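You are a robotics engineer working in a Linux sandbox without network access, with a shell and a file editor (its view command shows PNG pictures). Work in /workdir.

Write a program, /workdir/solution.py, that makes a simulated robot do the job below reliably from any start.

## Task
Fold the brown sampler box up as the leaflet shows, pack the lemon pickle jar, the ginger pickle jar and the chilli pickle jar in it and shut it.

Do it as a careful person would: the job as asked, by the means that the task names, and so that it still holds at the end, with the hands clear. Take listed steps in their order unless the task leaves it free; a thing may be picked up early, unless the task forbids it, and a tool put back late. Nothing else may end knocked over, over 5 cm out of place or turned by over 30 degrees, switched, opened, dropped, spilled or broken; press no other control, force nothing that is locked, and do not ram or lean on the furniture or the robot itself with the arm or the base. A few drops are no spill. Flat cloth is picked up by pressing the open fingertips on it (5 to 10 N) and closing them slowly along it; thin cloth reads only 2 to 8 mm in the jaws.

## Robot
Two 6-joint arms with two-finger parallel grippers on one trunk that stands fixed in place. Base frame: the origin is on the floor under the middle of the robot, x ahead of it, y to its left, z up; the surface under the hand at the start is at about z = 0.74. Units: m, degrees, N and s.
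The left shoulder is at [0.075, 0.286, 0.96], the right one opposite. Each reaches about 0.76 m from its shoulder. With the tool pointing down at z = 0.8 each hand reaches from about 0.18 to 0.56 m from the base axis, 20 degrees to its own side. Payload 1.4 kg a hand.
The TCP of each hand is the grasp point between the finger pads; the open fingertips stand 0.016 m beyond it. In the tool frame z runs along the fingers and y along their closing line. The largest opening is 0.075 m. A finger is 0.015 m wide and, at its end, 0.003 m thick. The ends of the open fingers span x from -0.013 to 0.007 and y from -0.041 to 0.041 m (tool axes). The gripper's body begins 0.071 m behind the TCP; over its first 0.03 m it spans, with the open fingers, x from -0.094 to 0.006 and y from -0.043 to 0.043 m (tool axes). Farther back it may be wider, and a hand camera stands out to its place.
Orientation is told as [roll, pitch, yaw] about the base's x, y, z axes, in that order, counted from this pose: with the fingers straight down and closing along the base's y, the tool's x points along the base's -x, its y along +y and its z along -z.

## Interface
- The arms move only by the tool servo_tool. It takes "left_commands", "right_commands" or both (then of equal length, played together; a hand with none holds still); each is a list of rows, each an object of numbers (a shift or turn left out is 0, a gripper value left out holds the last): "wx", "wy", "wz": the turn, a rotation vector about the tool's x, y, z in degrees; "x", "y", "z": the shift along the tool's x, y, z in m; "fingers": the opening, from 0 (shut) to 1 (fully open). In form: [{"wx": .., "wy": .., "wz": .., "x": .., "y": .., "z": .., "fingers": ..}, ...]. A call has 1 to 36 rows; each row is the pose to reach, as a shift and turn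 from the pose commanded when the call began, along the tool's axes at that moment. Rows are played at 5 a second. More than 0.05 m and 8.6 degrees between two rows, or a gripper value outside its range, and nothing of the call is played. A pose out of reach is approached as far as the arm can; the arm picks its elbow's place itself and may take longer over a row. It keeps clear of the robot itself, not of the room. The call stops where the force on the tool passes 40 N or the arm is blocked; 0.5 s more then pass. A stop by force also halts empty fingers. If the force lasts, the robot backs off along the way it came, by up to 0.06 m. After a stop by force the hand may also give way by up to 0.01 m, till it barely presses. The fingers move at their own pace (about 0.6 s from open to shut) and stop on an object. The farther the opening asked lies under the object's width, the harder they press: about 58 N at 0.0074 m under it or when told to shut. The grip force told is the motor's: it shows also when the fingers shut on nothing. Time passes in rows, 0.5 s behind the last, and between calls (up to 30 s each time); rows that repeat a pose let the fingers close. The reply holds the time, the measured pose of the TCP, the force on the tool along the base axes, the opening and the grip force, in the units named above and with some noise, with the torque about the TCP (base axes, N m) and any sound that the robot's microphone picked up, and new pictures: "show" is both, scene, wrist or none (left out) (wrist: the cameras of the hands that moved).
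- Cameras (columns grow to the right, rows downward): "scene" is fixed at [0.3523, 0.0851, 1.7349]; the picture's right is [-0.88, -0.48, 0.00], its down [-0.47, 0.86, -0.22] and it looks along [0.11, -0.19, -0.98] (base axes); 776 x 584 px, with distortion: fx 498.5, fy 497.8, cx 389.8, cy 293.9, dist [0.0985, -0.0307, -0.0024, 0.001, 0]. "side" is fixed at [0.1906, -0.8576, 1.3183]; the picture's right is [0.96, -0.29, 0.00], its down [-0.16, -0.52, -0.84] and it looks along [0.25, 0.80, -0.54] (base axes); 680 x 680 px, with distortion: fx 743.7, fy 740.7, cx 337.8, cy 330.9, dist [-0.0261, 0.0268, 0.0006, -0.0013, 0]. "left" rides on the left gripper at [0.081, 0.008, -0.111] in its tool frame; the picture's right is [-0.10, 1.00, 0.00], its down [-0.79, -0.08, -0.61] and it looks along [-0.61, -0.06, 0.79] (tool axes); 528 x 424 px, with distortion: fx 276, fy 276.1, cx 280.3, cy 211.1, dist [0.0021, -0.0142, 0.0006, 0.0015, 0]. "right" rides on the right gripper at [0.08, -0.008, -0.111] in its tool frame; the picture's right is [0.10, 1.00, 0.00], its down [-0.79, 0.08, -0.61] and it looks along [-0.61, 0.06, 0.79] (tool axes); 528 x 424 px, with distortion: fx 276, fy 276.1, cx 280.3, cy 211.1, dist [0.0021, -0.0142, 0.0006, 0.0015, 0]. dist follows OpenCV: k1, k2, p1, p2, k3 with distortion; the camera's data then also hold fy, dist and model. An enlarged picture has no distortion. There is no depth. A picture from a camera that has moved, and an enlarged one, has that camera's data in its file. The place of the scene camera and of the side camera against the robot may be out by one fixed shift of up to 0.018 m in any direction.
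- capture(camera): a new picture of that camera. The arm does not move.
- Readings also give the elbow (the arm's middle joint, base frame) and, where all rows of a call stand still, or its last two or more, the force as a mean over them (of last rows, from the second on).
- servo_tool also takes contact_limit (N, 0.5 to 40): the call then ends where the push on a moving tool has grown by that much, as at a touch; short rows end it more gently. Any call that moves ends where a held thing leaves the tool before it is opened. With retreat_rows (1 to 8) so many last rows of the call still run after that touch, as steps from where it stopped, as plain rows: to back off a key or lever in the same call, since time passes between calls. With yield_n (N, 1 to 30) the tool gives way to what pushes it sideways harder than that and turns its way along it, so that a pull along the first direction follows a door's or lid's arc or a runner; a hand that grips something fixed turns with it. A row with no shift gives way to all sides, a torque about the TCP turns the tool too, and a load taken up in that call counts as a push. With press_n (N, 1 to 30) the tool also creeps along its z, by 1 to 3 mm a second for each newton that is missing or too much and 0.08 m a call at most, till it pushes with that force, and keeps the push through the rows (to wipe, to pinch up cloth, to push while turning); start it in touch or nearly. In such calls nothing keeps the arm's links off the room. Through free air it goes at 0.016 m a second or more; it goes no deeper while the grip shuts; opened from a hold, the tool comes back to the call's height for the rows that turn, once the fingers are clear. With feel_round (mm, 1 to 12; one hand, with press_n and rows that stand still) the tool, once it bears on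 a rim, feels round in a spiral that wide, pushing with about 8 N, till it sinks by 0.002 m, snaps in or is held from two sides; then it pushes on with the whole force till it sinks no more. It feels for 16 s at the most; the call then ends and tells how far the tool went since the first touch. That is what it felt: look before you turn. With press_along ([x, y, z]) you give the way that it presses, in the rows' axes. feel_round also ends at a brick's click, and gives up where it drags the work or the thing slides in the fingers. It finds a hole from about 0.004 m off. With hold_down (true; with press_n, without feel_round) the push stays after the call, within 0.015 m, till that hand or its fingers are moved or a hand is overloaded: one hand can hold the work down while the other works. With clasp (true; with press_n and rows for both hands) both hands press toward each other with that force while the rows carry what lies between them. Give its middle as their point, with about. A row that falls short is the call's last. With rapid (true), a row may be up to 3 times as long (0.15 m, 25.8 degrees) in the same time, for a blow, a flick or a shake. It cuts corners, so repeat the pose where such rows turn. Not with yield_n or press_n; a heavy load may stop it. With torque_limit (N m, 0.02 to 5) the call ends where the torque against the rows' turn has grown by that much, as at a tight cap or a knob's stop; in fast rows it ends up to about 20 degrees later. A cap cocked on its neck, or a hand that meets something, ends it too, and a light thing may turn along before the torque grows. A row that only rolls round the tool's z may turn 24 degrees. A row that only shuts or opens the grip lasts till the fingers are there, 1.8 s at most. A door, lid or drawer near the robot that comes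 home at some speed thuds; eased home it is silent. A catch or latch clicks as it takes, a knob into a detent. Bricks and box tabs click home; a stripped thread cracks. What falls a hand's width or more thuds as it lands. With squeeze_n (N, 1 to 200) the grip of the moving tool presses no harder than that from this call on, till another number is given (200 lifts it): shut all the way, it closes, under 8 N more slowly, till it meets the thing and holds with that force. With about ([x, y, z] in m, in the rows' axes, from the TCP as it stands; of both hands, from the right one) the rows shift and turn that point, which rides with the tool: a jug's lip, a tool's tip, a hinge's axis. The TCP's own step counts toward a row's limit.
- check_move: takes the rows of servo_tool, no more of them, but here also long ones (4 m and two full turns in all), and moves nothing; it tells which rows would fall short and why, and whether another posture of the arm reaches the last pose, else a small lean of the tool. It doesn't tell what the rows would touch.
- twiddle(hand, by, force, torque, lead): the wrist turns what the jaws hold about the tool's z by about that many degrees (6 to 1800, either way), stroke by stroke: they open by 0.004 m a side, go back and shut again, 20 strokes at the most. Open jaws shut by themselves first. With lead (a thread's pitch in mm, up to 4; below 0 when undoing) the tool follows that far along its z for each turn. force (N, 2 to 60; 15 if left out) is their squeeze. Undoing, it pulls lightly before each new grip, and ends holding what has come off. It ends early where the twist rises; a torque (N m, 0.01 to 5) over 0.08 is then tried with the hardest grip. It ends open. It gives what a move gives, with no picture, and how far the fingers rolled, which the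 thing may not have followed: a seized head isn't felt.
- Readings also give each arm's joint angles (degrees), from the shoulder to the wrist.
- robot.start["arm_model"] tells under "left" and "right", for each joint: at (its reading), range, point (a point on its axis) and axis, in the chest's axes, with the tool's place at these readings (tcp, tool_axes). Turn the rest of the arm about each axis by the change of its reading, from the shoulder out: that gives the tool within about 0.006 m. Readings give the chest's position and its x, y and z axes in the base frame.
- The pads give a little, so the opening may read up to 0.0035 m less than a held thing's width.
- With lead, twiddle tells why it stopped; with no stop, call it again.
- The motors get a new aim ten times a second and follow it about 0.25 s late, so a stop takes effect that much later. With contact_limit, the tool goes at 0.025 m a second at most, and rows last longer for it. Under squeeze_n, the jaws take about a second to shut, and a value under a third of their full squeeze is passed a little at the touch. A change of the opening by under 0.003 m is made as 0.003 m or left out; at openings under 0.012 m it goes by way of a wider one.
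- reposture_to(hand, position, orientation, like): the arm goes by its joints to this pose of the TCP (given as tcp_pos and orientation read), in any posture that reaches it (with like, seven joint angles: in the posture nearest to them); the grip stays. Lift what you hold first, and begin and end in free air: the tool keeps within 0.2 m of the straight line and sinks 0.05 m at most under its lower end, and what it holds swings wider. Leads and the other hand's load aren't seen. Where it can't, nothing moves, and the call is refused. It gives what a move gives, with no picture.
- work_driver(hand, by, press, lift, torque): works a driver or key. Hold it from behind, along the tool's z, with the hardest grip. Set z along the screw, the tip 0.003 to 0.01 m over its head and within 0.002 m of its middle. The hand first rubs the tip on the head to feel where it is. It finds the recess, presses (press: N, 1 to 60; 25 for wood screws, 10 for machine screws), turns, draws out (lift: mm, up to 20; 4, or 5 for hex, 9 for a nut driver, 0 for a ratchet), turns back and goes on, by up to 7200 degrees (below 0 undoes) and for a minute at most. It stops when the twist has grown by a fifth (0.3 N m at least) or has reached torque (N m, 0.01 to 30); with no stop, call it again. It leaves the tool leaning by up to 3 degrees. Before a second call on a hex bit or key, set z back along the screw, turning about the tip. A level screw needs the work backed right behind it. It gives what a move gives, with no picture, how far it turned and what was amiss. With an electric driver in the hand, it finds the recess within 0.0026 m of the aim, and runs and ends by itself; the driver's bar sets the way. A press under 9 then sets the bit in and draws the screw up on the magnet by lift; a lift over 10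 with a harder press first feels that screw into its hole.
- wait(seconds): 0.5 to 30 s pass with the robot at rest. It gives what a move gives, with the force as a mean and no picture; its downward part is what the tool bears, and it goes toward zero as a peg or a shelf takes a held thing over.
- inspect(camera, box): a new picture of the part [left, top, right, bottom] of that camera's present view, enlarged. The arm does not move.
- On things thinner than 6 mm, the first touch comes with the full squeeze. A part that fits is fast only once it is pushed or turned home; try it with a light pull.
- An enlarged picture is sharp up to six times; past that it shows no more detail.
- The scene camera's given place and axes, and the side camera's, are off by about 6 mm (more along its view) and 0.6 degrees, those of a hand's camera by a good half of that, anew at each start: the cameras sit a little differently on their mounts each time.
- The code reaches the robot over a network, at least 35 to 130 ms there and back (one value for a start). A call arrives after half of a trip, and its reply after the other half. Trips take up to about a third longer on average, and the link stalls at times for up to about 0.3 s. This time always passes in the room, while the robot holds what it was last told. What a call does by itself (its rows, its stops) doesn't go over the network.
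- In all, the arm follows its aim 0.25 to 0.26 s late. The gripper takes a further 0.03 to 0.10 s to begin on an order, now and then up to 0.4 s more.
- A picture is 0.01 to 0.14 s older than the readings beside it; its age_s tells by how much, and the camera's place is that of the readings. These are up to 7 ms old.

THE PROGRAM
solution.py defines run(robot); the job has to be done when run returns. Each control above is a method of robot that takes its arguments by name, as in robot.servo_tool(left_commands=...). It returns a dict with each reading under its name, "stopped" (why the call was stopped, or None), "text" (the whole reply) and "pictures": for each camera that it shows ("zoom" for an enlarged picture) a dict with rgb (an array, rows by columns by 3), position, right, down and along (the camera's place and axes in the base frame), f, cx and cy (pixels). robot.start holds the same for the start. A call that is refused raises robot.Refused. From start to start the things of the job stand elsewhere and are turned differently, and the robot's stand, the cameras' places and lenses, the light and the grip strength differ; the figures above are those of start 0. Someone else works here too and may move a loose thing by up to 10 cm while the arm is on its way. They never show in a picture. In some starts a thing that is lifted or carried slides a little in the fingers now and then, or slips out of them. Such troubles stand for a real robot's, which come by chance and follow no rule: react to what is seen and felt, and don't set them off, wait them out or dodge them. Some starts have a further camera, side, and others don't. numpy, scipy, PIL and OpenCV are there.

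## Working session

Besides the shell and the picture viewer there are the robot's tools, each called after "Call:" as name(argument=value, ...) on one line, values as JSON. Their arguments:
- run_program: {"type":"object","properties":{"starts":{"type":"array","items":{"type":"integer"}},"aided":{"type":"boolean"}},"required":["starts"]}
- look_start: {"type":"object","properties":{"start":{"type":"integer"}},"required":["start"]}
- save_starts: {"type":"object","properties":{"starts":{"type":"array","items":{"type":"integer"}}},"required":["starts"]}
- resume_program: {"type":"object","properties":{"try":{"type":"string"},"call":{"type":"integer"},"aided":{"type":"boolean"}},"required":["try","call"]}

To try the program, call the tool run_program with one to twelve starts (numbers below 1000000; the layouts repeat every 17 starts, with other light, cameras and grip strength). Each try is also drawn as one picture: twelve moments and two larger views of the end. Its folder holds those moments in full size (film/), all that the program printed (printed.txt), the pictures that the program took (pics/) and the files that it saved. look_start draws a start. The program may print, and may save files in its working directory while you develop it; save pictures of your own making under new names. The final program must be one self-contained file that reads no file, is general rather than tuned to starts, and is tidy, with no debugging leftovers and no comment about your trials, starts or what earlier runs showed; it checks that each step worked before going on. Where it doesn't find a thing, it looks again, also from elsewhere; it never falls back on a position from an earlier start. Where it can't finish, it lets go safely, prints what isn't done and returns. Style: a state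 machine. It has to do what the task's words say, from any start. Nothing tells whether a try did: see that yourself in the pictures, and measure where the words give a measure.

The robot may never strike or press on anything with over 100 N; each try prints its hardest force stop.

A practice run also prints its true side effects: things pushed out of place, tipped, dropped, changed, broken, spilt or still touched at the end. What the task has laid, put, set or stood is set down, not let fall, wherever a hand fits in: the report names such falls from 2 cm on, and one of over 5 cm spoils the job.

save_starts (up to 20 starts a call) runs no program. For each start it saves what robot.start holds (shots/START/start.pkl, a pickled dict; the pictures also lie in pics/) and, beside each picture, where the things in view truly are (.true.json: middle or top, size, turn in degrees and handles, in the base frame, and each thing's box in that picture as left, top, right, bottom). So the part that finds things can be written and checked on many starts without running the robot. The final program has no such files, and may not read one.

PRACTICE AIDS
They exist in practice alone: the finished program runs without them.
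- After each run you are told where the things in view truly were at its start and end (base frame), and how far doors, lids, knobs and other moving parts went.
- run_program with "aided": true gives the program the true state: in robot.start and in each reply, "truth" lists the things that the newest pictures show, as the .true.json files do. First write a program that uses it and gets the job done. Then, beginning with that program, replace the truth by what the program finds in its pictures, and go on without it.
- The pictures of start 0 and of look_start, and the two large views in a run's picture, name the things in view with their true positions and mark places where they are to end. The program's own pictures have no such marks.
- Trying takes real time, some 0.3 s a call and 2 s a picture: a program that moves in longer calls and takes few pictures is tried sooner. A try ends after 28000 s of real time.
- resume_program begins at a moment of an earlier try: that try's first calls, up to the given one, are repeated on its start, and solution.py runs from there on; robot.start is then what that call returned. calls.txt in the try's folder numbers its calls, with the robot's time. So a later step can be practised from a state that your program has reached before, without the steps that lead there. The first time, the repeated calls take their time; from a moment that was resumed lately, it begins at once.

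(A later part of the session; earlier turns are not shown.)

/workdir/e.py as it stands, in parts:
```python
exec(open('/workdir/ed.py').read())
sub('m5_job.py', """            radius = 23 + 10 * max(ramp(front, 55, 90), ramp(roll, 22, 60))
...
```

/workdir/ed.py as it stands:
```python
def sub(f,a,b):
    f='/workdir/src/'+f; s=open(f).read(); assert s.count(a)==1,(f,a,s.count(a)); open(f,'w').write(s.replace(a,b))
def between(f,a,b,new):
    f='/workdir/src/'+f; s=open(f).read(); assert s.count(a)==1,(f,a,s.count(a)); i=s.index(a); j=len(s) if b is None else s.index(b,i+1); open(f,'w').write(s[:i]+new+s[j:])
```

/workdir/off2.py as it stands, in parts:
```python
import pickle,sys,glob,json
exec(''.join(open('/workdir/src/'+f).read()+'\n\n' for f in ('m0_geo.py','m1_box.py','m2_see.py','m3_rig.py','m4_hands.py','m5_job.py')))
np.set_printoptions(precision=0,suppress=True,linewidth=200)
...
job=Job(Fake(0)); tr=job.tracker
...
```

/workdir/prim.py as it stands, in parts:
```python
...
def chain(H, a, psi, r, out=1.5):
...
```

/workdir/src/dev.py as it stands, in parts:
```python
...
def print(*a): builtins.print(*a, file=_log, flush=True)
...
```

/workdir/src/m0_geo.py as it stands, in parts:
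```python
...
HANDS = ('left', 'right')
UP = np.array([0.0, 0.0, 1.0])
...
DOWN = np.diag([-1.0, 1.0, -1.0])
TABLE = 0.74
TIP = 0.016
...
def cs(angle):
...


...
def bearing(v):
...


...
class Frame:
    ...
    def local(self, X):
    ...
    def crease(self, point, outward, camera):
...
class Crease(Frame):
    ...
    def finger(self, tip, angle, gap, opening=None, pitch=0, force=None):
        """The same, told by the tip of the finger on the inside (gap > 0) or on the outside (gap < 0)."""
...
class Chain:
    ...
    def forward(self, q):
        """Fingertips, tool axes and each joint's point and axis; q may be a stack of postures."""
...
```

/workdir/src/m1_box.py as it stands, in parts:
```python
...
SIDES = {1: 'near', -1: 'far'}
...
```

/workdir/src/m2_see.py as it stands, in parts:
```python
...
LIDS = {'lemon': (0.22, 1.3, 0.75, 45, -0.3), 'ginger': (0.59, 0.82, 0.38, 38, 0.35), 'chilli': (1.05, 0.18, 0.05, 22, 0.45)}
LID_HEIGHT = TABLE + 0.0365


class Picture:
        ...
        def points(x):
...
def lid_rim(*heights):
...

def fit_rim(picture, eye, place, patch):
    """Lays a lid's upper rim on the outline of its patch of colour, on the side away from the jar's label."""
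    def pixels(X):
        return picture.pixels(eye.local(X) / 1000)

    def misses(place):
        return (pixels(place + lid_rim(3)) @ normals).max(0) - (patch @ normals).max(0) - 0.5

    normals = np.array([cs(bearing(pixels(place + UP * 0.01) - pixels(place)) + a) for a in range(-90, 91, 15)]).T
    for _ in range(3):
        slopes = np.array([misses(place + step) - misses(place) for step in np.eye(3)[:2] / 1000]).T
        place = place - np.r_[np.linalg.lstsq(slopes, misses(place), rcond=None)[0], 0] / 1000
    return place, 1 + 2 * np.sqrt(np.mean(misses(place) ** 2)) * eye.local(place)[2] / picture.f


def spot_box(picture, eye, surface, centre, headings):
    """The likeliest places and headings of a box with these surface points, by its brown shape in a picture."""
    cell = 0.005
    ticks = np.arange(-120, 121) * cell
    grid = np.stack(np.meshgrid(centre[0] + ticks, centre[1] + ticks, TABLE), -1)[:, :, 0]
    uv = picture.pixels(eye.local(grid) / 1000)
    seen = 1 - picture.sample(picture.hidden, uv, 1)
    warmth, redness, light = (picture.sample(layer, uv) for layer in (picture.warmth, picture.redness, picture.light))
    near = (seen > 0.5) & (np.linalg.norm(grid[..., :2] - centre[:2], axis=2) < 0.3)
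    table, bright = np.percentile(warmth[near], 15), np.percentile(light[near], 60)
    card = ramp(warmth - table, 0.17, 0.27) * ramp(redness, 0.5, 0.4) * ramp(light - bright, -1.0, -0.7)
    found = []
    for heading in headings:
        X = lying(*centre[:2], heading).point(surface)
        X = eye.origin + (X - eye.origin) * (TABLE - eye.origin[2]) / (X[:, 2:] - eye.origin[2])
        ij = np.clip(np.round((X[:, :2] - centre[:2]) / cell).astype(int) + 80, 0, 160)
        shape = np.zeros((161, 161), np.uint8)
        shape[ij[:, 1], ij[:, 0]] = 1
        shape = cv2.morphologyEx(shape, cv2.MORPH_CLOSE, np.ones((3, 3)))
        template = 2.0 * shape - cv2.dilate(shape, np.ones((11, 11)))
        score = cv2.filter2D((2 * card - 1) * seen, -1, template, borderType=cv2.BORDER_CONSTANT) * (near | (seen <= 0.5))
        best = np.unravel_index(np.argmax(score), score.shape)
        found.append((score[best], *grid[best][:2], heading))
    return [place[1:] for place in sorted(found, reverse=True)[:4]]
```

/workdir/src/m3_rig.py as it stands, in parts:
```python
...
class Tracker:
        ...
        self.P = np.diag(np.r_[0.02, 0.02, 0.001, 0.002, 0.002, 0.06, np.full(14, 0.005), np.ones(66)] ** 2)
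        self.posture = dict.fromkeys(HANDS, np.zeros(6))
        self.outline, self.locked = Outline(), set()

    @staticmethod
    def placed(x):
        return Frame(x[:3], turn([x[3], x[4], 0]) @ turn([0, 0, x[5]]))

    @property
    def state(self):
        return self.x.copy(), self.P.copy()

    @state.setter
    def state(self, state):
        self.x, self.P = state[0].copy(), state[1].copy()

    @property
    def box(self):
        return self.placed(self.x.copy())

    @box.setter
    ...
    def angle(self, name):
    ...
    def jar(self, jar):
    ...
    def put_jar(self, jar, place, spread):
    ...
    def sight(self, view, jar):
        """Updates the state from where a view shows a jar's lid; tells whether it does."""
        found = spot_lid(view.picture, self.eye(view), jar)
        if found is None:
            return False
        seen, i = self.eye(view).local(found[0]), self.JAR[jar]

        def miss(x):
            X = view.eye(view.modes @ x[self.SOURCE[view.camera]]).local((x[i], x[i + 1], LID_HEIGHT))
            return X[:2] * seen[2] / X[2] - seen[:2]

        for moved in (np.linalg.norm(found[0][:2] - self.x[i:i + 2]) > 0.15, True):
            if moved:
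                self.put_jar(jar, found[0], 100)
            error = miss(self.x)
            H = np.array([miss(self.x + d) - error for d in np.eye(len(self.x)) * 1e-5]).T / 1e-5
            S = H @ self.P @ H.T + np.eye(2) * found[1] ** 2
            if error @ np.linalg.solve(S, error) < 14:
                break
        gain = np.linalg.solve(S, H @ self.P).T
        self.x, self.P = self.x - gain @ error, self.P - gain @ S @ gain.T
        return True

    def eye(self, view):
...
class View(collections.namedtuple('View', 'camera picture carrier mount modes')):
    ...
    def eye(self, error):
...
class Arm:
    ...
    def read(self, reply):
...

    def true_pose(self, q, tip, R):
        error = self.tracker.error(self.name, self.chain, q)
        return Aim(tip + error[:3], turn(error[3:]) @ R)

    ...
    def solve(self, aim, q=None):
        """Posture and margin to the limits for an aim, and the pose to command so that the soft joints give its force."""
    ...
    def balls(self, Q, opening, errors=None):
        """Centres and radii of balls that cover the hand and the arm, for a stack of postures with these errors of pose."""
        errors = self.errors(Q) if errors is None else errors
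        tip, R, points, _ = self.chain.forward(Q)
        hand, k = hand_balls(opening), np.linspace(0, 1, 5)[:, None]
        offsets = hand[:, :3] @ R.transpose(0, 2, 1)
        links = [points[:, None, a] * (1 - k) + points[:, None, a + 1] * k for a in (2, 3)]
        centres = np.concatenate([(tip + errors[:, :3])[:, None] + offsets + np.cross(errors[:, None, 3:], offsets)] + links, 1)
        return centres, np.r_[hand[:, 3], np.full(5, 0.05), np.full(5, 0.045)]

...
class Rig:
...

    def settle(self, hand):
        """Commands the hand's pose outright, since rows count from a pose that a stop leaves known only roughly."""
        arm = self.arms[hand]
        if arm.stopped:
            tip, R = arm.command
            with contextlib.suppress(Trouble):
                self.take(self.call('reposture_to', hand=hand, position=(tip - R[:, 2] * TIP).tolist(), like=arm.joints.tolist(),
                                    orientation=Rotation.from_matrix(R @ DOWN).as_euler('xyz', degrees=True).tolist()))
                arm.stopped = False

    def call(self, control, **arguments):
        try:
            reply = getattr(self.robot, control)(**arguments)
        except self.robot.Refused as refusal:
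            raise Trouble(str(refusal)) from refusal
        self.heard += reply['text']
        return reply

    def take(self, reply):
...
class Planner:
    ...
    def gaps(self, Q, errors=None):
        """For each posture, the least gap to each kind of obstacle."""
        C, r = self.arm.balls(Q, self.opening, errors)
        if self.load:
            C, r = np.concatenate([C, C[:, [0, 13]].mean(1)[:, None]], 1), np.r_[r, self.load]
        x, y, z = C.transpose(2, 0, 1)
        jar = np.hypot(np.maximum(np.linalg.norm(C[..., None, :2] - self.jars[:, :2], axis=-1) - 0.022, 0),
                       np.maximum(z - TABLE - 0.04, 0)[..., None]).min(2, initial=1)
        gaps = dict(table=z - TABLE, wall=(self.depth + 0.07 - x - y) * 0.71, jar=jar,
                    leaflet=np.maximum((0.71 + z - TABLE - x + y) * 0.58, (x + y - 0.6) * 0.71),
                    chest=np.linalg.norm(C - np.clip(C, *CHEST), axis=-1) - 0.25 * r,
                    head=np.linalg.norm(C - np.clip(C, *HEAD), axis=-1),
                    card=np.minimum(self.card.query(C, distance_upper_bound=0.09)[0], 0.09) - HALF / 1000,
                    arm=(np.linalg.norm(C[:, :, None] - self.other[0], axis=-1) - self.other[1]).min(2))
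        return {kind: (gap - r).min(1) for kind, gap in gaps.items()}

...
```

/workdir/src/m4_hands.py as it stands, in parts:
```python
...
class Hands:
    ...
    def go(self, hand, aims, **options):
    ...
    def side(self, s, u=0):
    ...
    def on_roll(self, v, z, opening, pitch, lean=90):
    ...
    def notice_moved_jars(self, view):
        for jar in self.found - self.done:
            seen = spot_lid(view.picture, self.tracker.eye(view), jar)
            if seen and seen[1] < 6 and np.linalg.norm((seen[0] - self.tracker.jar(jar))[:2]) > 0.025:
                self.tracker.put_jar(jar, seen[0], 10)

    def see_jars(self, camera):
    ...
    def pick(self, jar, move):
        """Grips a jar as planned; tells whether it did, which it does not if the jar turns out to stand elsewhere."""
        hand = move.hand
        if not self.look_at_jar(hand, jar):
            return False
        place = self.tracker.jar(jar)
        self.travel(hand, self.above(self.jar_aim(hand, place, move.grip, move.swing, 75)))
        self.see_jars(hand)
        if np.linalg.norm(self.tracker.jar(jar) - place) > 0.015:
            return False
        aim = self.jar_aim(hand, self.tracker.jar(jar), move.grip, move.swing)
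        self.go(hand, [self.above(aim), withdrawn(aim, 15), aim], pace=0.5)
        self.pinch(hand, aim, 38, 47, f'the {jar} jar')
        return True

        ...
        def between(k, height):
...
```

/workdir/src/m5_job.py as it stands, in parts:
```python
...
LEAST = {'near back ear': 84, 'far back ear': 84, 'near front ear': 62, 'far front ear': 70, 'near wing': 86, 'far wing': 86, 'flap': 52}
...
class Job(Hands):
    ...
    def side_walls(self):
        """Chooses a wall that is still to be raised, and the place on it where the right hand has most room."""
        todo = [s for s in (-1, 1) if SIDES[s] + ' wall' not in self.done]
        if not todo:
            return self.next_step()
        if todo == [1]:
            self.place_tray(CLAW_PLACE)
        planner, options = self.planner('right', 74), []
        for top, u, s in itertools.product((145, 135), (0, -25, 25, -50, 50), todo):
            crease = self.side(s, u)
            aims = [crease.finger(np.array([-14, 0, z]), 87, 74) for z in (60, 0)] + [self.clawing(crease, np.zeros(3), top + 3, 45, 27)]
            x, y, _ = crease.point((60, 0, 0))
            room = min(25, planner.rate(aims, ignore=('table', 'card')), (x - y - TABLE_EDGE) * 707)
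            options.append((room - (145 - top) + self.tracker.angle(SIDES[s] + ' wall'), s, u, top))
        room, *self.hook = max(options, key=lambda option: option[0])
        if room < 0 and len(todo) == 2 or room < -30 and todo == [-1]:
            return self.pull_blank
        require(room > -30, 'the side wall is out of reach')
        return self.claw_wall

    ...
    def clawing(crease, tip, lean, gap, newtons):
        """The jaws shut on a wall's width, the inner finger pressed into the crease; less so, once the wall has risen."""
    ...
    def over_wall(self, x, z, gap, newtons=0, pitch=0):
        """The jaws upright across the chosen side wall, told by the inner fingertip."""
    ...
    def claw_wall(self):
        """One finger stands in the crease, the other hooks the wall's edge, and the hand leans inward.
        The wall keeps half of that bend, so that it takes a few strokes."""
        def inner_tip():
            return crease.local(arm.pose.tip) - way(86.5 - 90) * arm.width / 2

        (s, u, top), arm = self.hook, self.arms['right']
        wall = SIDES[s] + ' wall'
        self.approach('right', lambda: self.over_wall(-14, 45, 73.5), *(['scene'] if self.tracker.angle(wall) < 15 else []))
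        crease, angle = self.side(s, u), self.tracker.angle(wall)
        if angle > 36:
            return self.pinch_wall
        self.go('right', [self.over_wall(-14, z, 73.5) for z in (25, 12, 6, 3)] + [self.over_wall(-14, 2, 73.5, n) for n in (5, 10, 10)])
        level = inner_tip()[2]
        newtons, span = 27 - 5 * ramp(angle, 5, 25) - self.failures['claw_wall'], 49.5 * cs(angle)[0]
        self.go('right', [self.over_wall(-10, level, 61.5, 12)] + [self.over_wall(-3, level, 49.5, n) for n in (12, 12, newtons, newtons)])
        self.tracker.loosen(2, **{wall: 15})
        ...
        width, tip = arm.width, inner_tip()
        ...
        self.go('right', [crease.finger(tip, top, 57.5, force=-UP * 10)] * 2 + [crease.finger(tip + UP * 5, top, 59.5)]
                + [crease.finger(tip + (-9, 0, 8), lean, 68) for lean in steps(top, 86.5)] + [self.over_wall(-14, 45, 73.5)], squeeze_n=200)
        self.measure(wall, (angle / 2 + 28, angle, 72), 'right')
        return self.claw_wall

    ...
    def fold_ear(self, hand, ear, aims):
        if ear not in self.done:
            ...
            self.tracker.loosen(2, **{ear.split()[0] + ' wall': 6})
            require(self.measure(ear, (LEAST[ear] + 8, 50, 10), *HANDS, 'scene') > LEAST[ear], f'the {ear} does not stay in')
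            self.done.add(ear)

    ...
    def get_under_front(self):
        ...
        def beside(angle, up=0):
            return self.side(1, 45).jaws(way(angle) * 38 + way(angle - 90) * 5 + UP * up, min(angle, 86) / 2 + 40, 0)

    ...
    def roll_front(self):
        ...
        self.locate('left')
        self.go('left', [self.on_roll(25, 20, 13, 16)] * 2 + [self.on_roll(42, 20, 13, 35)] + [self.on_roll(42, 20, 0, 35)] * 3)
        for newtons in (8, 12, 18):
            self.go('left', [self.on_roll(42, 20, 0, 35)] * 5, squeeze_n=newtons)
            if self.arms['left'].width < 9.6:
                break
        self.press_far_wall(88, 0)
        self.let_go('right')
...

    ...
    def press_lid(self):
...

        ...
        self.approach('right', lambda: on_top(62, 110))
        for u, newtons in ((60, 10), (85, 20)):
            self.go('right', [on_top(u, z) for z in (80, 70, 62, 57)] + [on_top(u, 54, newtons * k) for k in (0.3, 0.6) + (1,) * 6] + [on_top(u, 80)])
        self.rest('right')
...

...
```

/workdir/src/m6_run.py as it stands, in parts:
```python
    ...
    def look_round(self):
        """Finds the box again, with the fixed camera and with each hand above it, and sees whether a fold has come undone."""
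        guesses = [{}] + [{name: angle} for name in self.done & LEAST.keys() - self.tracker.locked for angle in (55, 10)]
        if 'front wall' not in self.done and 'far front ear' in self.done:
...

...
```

View /workdir/v/a.png

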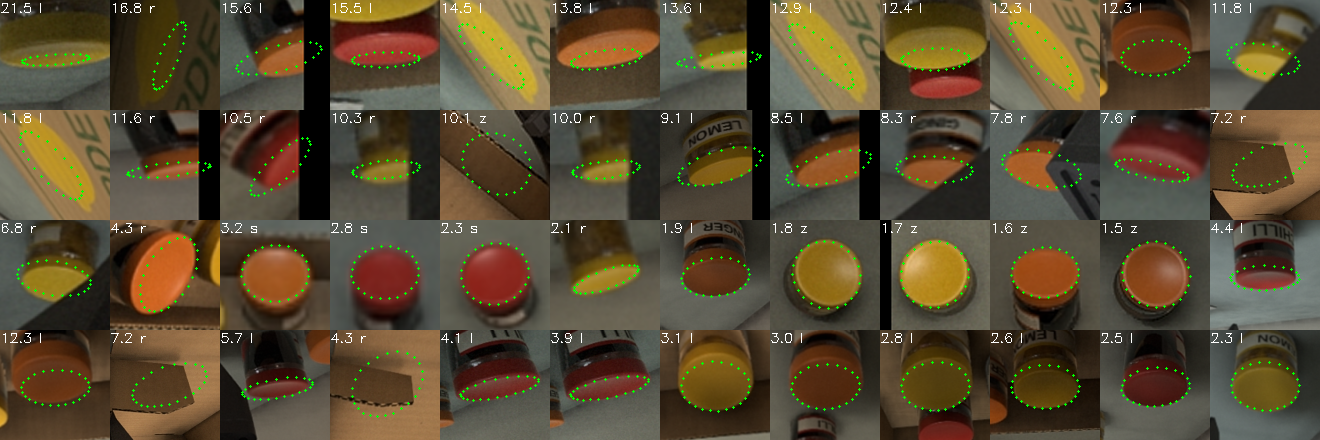

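```bash
cd /workdir && python3 - <<'P'
exec(open('/workdir/ed.py').read())
between('m2_see.py','def fit_rim(','def spot_box(','''def fit_rim(picture, eye, place, patch):
    """Lays a lid's upper rim on the outline of its patch of colour, on the side away from the jar's label."""
    def pixels(X):
        return picture.pixels(eye.local(X) / 1000)

    def misses(place):
        gaps = (pixels(place + lid_rim(3)) @ normals).max(0) - (patch @ normals).max(0) - 0.5
        return np.r_[gaps * eye.local(place)[2] / picture.f, (place[2] - LID_HEIGHT) * 250]

    normals = np.array([cs(bearing(pixels(place + UP * 0.01) - pixels(place)) + a) for a in range(-90, 91, 15)]).T
    for _ in range(3):
        slopes = np.array([misses(place + step) - misses(place) for step in np.eye(3) / 1000]).T
        place = place - np.linalg.lstsq(slopes, misses(place), rcond=None)[0] / 1000
    ray = place - eye.origin
    return eye.origin + ray * (LID_HEIGHT - eye.origin[2]) / min(ray[2], -0.01), 1 + 2 * np.sqrt(np.mean(misses(place) ** 2))


''')
sub('m4_hands.py','''move.swing, 75)))
        self.see_jars(hand)
        if np.linalg.norm(self.tracker.jar(jar) - place) > 0.015:''','''move.swing, 75)))
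        self.tracker.put_jar(jar, place, 10)
        self.see_jars(hand)
        if np.linalg.norm(self.tracker.jar(jar) - place) > 0.025:''')
# leaflet and wrist block
sub('m3_rig.py',"leaflet=np.maximum((0.71 + z - TABLE - x + y) * 0.58, (x + y - 0.6) * 0.71),",
 "leaflet=np.max([(0.69 + 0.75 * (z - TABLE) - x + y) * 0.62, (x + y - 0.66) * 0.71, z - TABLE - 0.27], 0),")
sub('m3_rig.py',"tip, R, points, _ = self.chain.forward(Q)\n        hand, k","tip, R, points, axes = self.chain.forward(Q)\n        hand, k")
sub('m3_rig.py',"for a in (2, 3)]\n","for a in (2, 3)]\n        links.append(points[:, None, 4] - axes[:, None, 4] * self.mirror * 0.045)\n")
sub('m3_rig.py',"np.full(5, 0.045)]","np.full(5, 0.045), 0.038]")
P
python3 t44.py; python3 - <<'P'
exec(open('/workdir/off2.py').read())
np.set_printoptions(precision=2)
for h in HANDS:
    a=job.arms[h]; print(a.chain.forward(a.q)[3], a.chain.forward(a.q)[2])
P
```

```text
440 [14. 19. 24. 35. 60.]
[[ 0.    0.   -1.  ]
 [ 0.12  0.99  0.  ]
 [ 0.12  0.99  0.  ]
 [ 0.12  0.99 -0.  ]
 [ 0.99 -0.12  0.  ]
 [ 0.   -0.    1.  ]] [[0.06 0.3  0.92]
 [0.08 0.3  0.96]
 [0.06 0.3  1.22]
 [0.31 0.27 1.21]
 [0.35 0.27 1.13]
 [0.31 0.27 1.1 ]]
[[ 0.    0.    1.  ]
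 [ 0.43  0.9   0.  ]
 [ 0.43  0.9  -0.  ]
 [ 0.43  0.9  -0.  ]
 [-0.9   0.43 -0.  ]
 [ 0.   -0.   -1.  ]] [[ 0.06 -0.3   0.92]
 [ 0.08 -0.31  0.96]
 [ 0.09 -0.31  1.22]
 [ 0.31 -0.42  1.21]
 [ 0.35 -0.44  1.13]
 [ 0.31 -0.42  1.1 ]]
```

View /workdir/v/a.png

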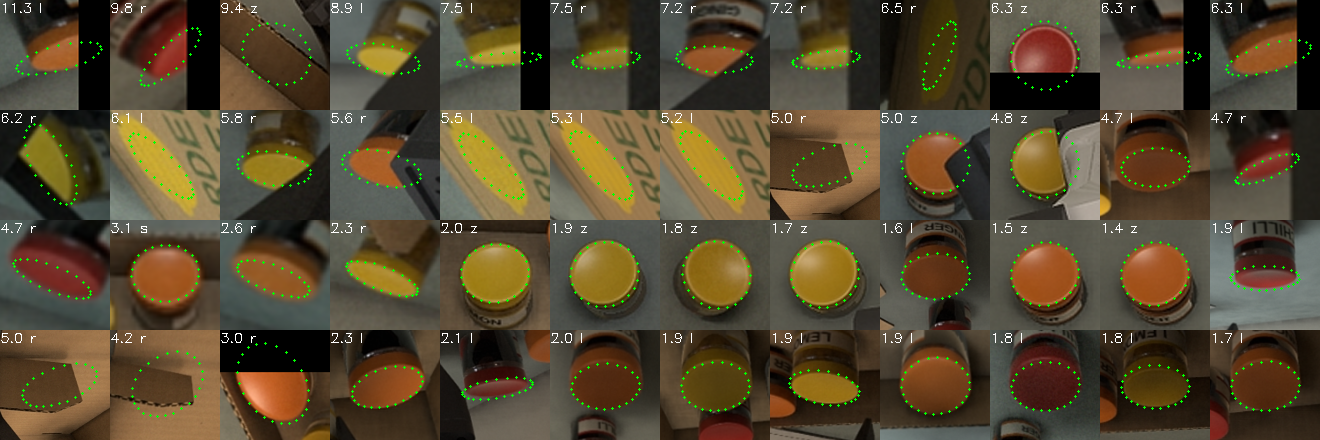

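```bash
cd /workdir && python3 - <<'P'
exec(open('/workdir/ed.py').read())
sub('m3_rig.py',"* self.mirror * 0.045","* self.chain.axes[0, 2] * 0.045")
sub('m4_hands.py',"seen[1] < 6 and","seen[1] < CLEAR_LID and")
sub('m2_see.py',"LID_HEIGHT = TABLE + 0.0365\n","LID_HEIGHT = TABLE + 0.0365\nCLEAR_LID = 4\n")
sub('m3_rig.py','''            if moved:
                self.put_jar''','''            if moved and found[1] > CLEAR_LID and self.P[i, i] < 0.5:
                return False
            if moved:
                self.put_jar''')
# resync
between('m3_rig.py','    def settle(self, hand):','    def call(','''    def settle(self, hand):
        """Commands the pose of a hand in free air outright, where the pose that its rows count from is known only roughly."""
        arm = self.arms[hand]
        if arm.stopped or arm.astray > 0.004:
            tip, R = arm.command
            with contextlib.suppress(Trouble):
                self.take(self.call('reposture_to', hand=hand, position=(tip - R[:, 2] * TIP).tolist(), like=arm.joints.tolist(),
                                    orientation=Rotation.from_matrix(R @ DOWN).as_euler('xyz', degrees=True).tolist()))
                arm.stopped = False

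''')
sub('m3_rig.py','''    def true_pose(self, q, tip, R):''','''    @property
    def astray(self):
        return np.linalg.norm(self.command[0] - self.reading[0])

    def true_pose(self, q, tip, R):''')
sub('m4_hands.py','''        arm = self.arms[hand]
        q, margin, _ = arm.solve(goal)
''','''        arm = self.arms[hand]
        if arm.astray > 0.01:
            arm.command, arm.stopped = arm.reading, True
        q, margin, _ = arm.solve(goal)
''')
# claw
sub('m5_job.py',"lambda: self.over_wall(-14, 45, 73.5), *","lambda: self.over_wall(-14, 45, 73.5, pitch=8), *")
sub('m5_job.py',"[self.over_wall(-14, z, 73.5) for z in (25, 12, 6, 3)]","[self.over_wall(-14, z, 73.5, pitch=z / 6) for z in (25, 12, 6, 3)]")
sub('m5_job.py',"+ [self.over_wall(-14, 45, 73.5)], squeeze_n=200)","+ [self.over_wall(-14, 45, 73.5, pitch=8)], squeeze_n=200)")
sub('m5_job.py',"""            crease = self.side(s, u)
            aims = [crease.finger(np.array([-14, 0, z]), 87, 74) for z in (60, 0)] + [self.clawing(crease, np.zeros(3), top + 3, 45, 27)]
""","""            crease, lean = self.side(s, u), min(top, 142 - 4 * s + 4 * (s < 0))
            aims = [crease.finger(np.array([-14, 0, z]), 87, 74) for z in (45, 0)] + [self.clawing(crease, np.zeros(3), lean + 3, 45, 27)]
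""".replace("min(top, 142 - 4 * s + 4 * (s < 0))","min(top, 138) if s > 0 else top"))
sub('m5_job.py',"self.tracker.angle(SIDES[s] + ' wall'), s, u, top))","self.tracker.angle(SIDES[s] + ' wall'), s, u, lean))")
sub('m5_job.py',"(LEAST[ear] + 8, 50, 10)","(90, 75, 45, 10)")
sub('m5_job.py',"min(angle, 86) / 2 + 40, 0)","np.interp(angle, (40, 86), (72, 83)), 0)")
sub('m5_job.py',""" + [self.on_roll(42, 20, 13, 35)] + [self.on_roll(42, 20, 0, 35)] * 3)
        for newtons in (8, 12, 18):
            self.go('left', [self.on_roll(42, 20, 0, 35)] * 5, squeeze_n=newtons)
            if self.arms['left'].width < 9.6:
                break
""",""" + [self.on_roll(42, 20, 13, 35)])
        for newtons in (8, 8, 12, 18):
            for squeeze in (200, newtons):
                self.go('left', [self.on_roll(42, 20, 0, 35)] * 5, squeeze_n=squeeze)
            if self.arms['left'].width < 9.6 and self.arms['left'].grip < newtons + 6:
                break
""")
sub('m5_job.py',"((60, 10), (85, 20))","((60, 10), (81, 22))")
sub('m5_job.py',"(0.3, 0.6) + (1,) * 6]","(0.3, 0.6) + (1,) * 10]")
sub('m6_run.py',"for name in self.done & LEAST.keys() - self.tracker.locked for angle in (55, 10)]","for name in self.done - self.tracker.locked if 'ear' in name.split() for angle in (90, 55, 10)]")
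P
cat t32.py | head -40; cat src/dry.py
```

```text
exec(open('off2.py').read())
print(np.degrees(job.arms['left'].chain.limits).T)
for run,f in(('106_start104','snap014'),('106_start103','snap014')):
    load(f'runs/{run}/{f}.pkl'); swept=job.swept(EAR_PLACE,ROLL_PLACE)
    def pick(jar,move): 
        print(jar,tr.jar(jar)*1000,move.hand,move.grip,move.swing,move.place*1000,move.last_swing); h=move.hand
        a0=job.jar_aim(h,tr.jar(jar),move.grip,move.swing); a=job.jar_aim(h,move.place,move.grip,move.last_swing)
        chk(h,[a0,raised(a0,18),raised(a0,52),raised(a0,66),raised(a,66),a,raised(a,25),raised(withdrawn(a,15),70)],True); tr.put_jar(jar,move.place,1)
    job.pick=pick
    for jar in sorted(job.jars_near(swept,.031),key=lambda j:-tr.jar(j)[:2].sum()): job.shift_jar(jar,swept)
# offline dry run: perfect robot that teleports; reports joint margins and gaps per move
exec(open('/workdir/off2.py').read())
import inspect as _i
OFF=sum(open('/workdir/src/'+f).read().count('\n')+2 for f in ('m0_geo.py','m1_box.py','m2_see.py','m3_rig.py','m4_hands.py'))
def require(c,p): pass
def move(s,ways,**k):
    fr=[f for f in _i.stack() if hasattr(Job,f.function) and not hasattr(Hands,f.function)][0]
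    for h,aims in ways.items():
        a=job.arms[h]; A=[x for x in aims if x.tip is not None]
        for x in aims:
            if x.opening is not None: a.width=max(x.opening,2)
        a.grip=30
        if not A: continue
        r=chk(h,[A[0]._replace(opening=a.width if A[0].opening is None else A[0].opening)]+A[1:]); park(h,A[-1]._replace(opening=None))
        if r[0]<6 or min(v for k,v in r[1].items() if k not in('card','table'))<12: print('  %s:%d %s %s'%(fr.function,fr.lineno-OFF,h[0],brief(r)))
    s.heard='click'
Rig.move=move; Rig.wait=lambda s,t:None
Hands.travel=lambda s,h,goal,carrying=None: s.go(h,[goal])
Hands.see_jars=lambda s,c:set(LIDS); Hands.look=lambda s,c:True; Hands.search=lambda s,h:None
def dry(first,last,place,**ang):
    for n in NAMES[1:]: tr.expect(n,0,1)
    mk(place,**ang); job.done=set(); job.pinching=set(); st=getattr(job,first)
    for h in HANDS: park(h)
    while st:
        n=st.__name__; st=st()
        if n==last: break
WALLS=dict(near_wall=76,far_wall=76); EARS=dict(WALLS,near_back_ear=92,far_back_ear=92,near_front_ear=80,far_front_ear=80)
TRAY=dict(EARS,near_wall=90,far_wall=90,near_front_ear=90,far_front_ear=90,front=90,top=80,inner=100)
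exec(sys.argv[1])
```

```bash
cd /workdir && ls && cat mk.sh && wc -l src/*.py && cat off2.py
```

```text
br.py
e.py
e1.py
e10.py
e11.py
e12.py
e13.py
e14.py
e15.py
e16.py
e17.py
e18.py
e19.py
e2.py
e20.py
e21.py
e22.py
e23.py
e24.py
e25.py
e26.py
e27.py
e28.py
e29.py
e3.py
e30.py
e4.py
e5.py
e6.py
e7.py
e8.py
e9.py
ed.py
fit.py
geo.py
go.sh
good_close.py
good_jars.py
kin.py
lay.pkl
lib0.py
lib1.py
mc.py
mk.sh
off.py
off2.py
old_m4_job.py
pics
prim.py
rect.py
rs.py
runs
sheet.py
shots
show.sh
solution.py
src
srch.py
start0
t.py
t1.py
t10.py
t11.py
t12.py
t13.py
t14.py
t15.py
t16.py
t2.py
t20.py
t21.py
t22.py
t23.py
t24.py
t25.py
t26.py
t27.py
t28.py
t29.py
t3.py
t30.py
t31.py
t32.py
t33.py
t34.py
t35.py
t36.py
t37.py
t38.py
t39.py
t4.py
t40.py
t41.py
t42.py
t43.py
t44.py
t5.py
t6.py
t7.py
t8.py
t9.py
tk.py
topview.py
v
x1.py
x2.py
x3.py
x4.py
x5.py
x6.py
x7.py
x8.py
x9.py
#!/bin/bash
# mk.sh [dev settings] ; "final" builds without the harness
cd /workdir; python3 - "$1" <<'P'
import sys,glob
parts=[open(f).read().strip('\n') for f in sorted(glob.glob('src/m[0-9]*.py'))]
s='\n\n\n'.join(parts[:-1])+'\n\n'+parts[-1]+'\n'
if sys.argv[1]!='final': s+=open('src/dev.py').read()+sys.argv[1]+'\n'
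open('solution.py','w').write(s); compile(s,'solution.py','exec')
P
   136 src/dev.py
    29 src/dry.py
   184 src/m0_geo.py
   121 src/m1_box.py
   279 src/m2_see.py
   439 src/m3_rig.py
   370 src/m4_hands.py
   598 src/m5_job.py
    79 src/m6_run.py
  2235 total
import pickle,sys,glob,json
exec(''.join(open('/workdir/src/'+f).read()+'\n\n' for f in ('m0_geo.py','m1_box.py','m2_see.py','m3_rig.py','m4_hands.py','m5_job.py')))
np.set_printoptions(precision=0,suppress=True,linewidth=200)
class Fake:
    def __init__(s,i): s.start=pickle.load(open(f'/workdir/shots/{i}/start.pkl','rb'))
job=Job(Fake(0)); tr=job.tracker
def park(h,aim=None):
    a=job.arms[h]; aim=aim or REST[h]; a.q=a.solve(aim)[0]; a.reading=a.command=(aim.tip,aim.R)
    if aim.opening is not None: a.width=aim.opening
def mk(place,**ang):
    tr.put(*place,1)
    for k,v in ang.items(): tr.expect(k.replace('_',' '),v,1)
def chk(h,aims,show=False):
    a=job.arms[h]; q=None; Q=[]; M=[]; W=[]; w=0
    for aim in aims:
        if aim.tip is None: continue
        q,m0,(t,R)=a.solve(aim,q); w=w if aim.opening is None else aim.opening
        q,m=a.chain.inverse(t,R,q); Q.append(q); M.append(min(m,m0)); W.append(w)
    P=job.planner(h,max(W)); G={k:round(g.min()*1000) for k,g in P.gaps(np.array(Q)).items()}
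    if show:
        for q,m,w in zip(Q,M,W): print('  ',np.degrees(q),round(m),{k:round(g[0]*1000) for k,g in job.planner(h,w).gaps(q[None]).items() if g[0]<.025})
    k=int(np.argmin(M))
    return round(M[k]),G,np.degrees(Q[k])
def brief(r): return 'm%d '%r[0]+(str(r[2]) if r[0]<6 else '')+' '.join('%s%d'%(k[:2],v) for k,v in r[1].items() if v<15 and k not in('card','table'))
for h in HANDS: park(h)
def load(f):
    n,state,last,blob=pickle.load(open(f,'rb')); blob=pickle.loads(blob)
    job.__dict__.update(blob['job']); tr.__dict__.update(blob['tracker'])
    for h,d in blob['arms'].items():
        a=job.arms[h]; c=a.chain; a.__dict__.update(d); a.chain=c; lim=c.limits; c.__dict__.update(d['chain']); c.limits=lim
job.arms['left'].stopped=False
_B=np.array([[2,19,-114,11],[-75,16,-88,45],[22,18,-158,22],[92,0,-137,23],[-2,26,-75,32.]]); _B=np.vstack([_B,_B*[1,-1,1,1]])/1000
def body(aim):
    C=aim.tip+_B[:,:3]@aim.R.T; d=np.maximum([-.1,-.43,.807]-C,C-[.15,.43,.852]); return round((np.linalg.norm(np.maximum(d,0),axis=1)+np.minimum(d.max(1),0)-_B[:,3]).min()*1000)
```

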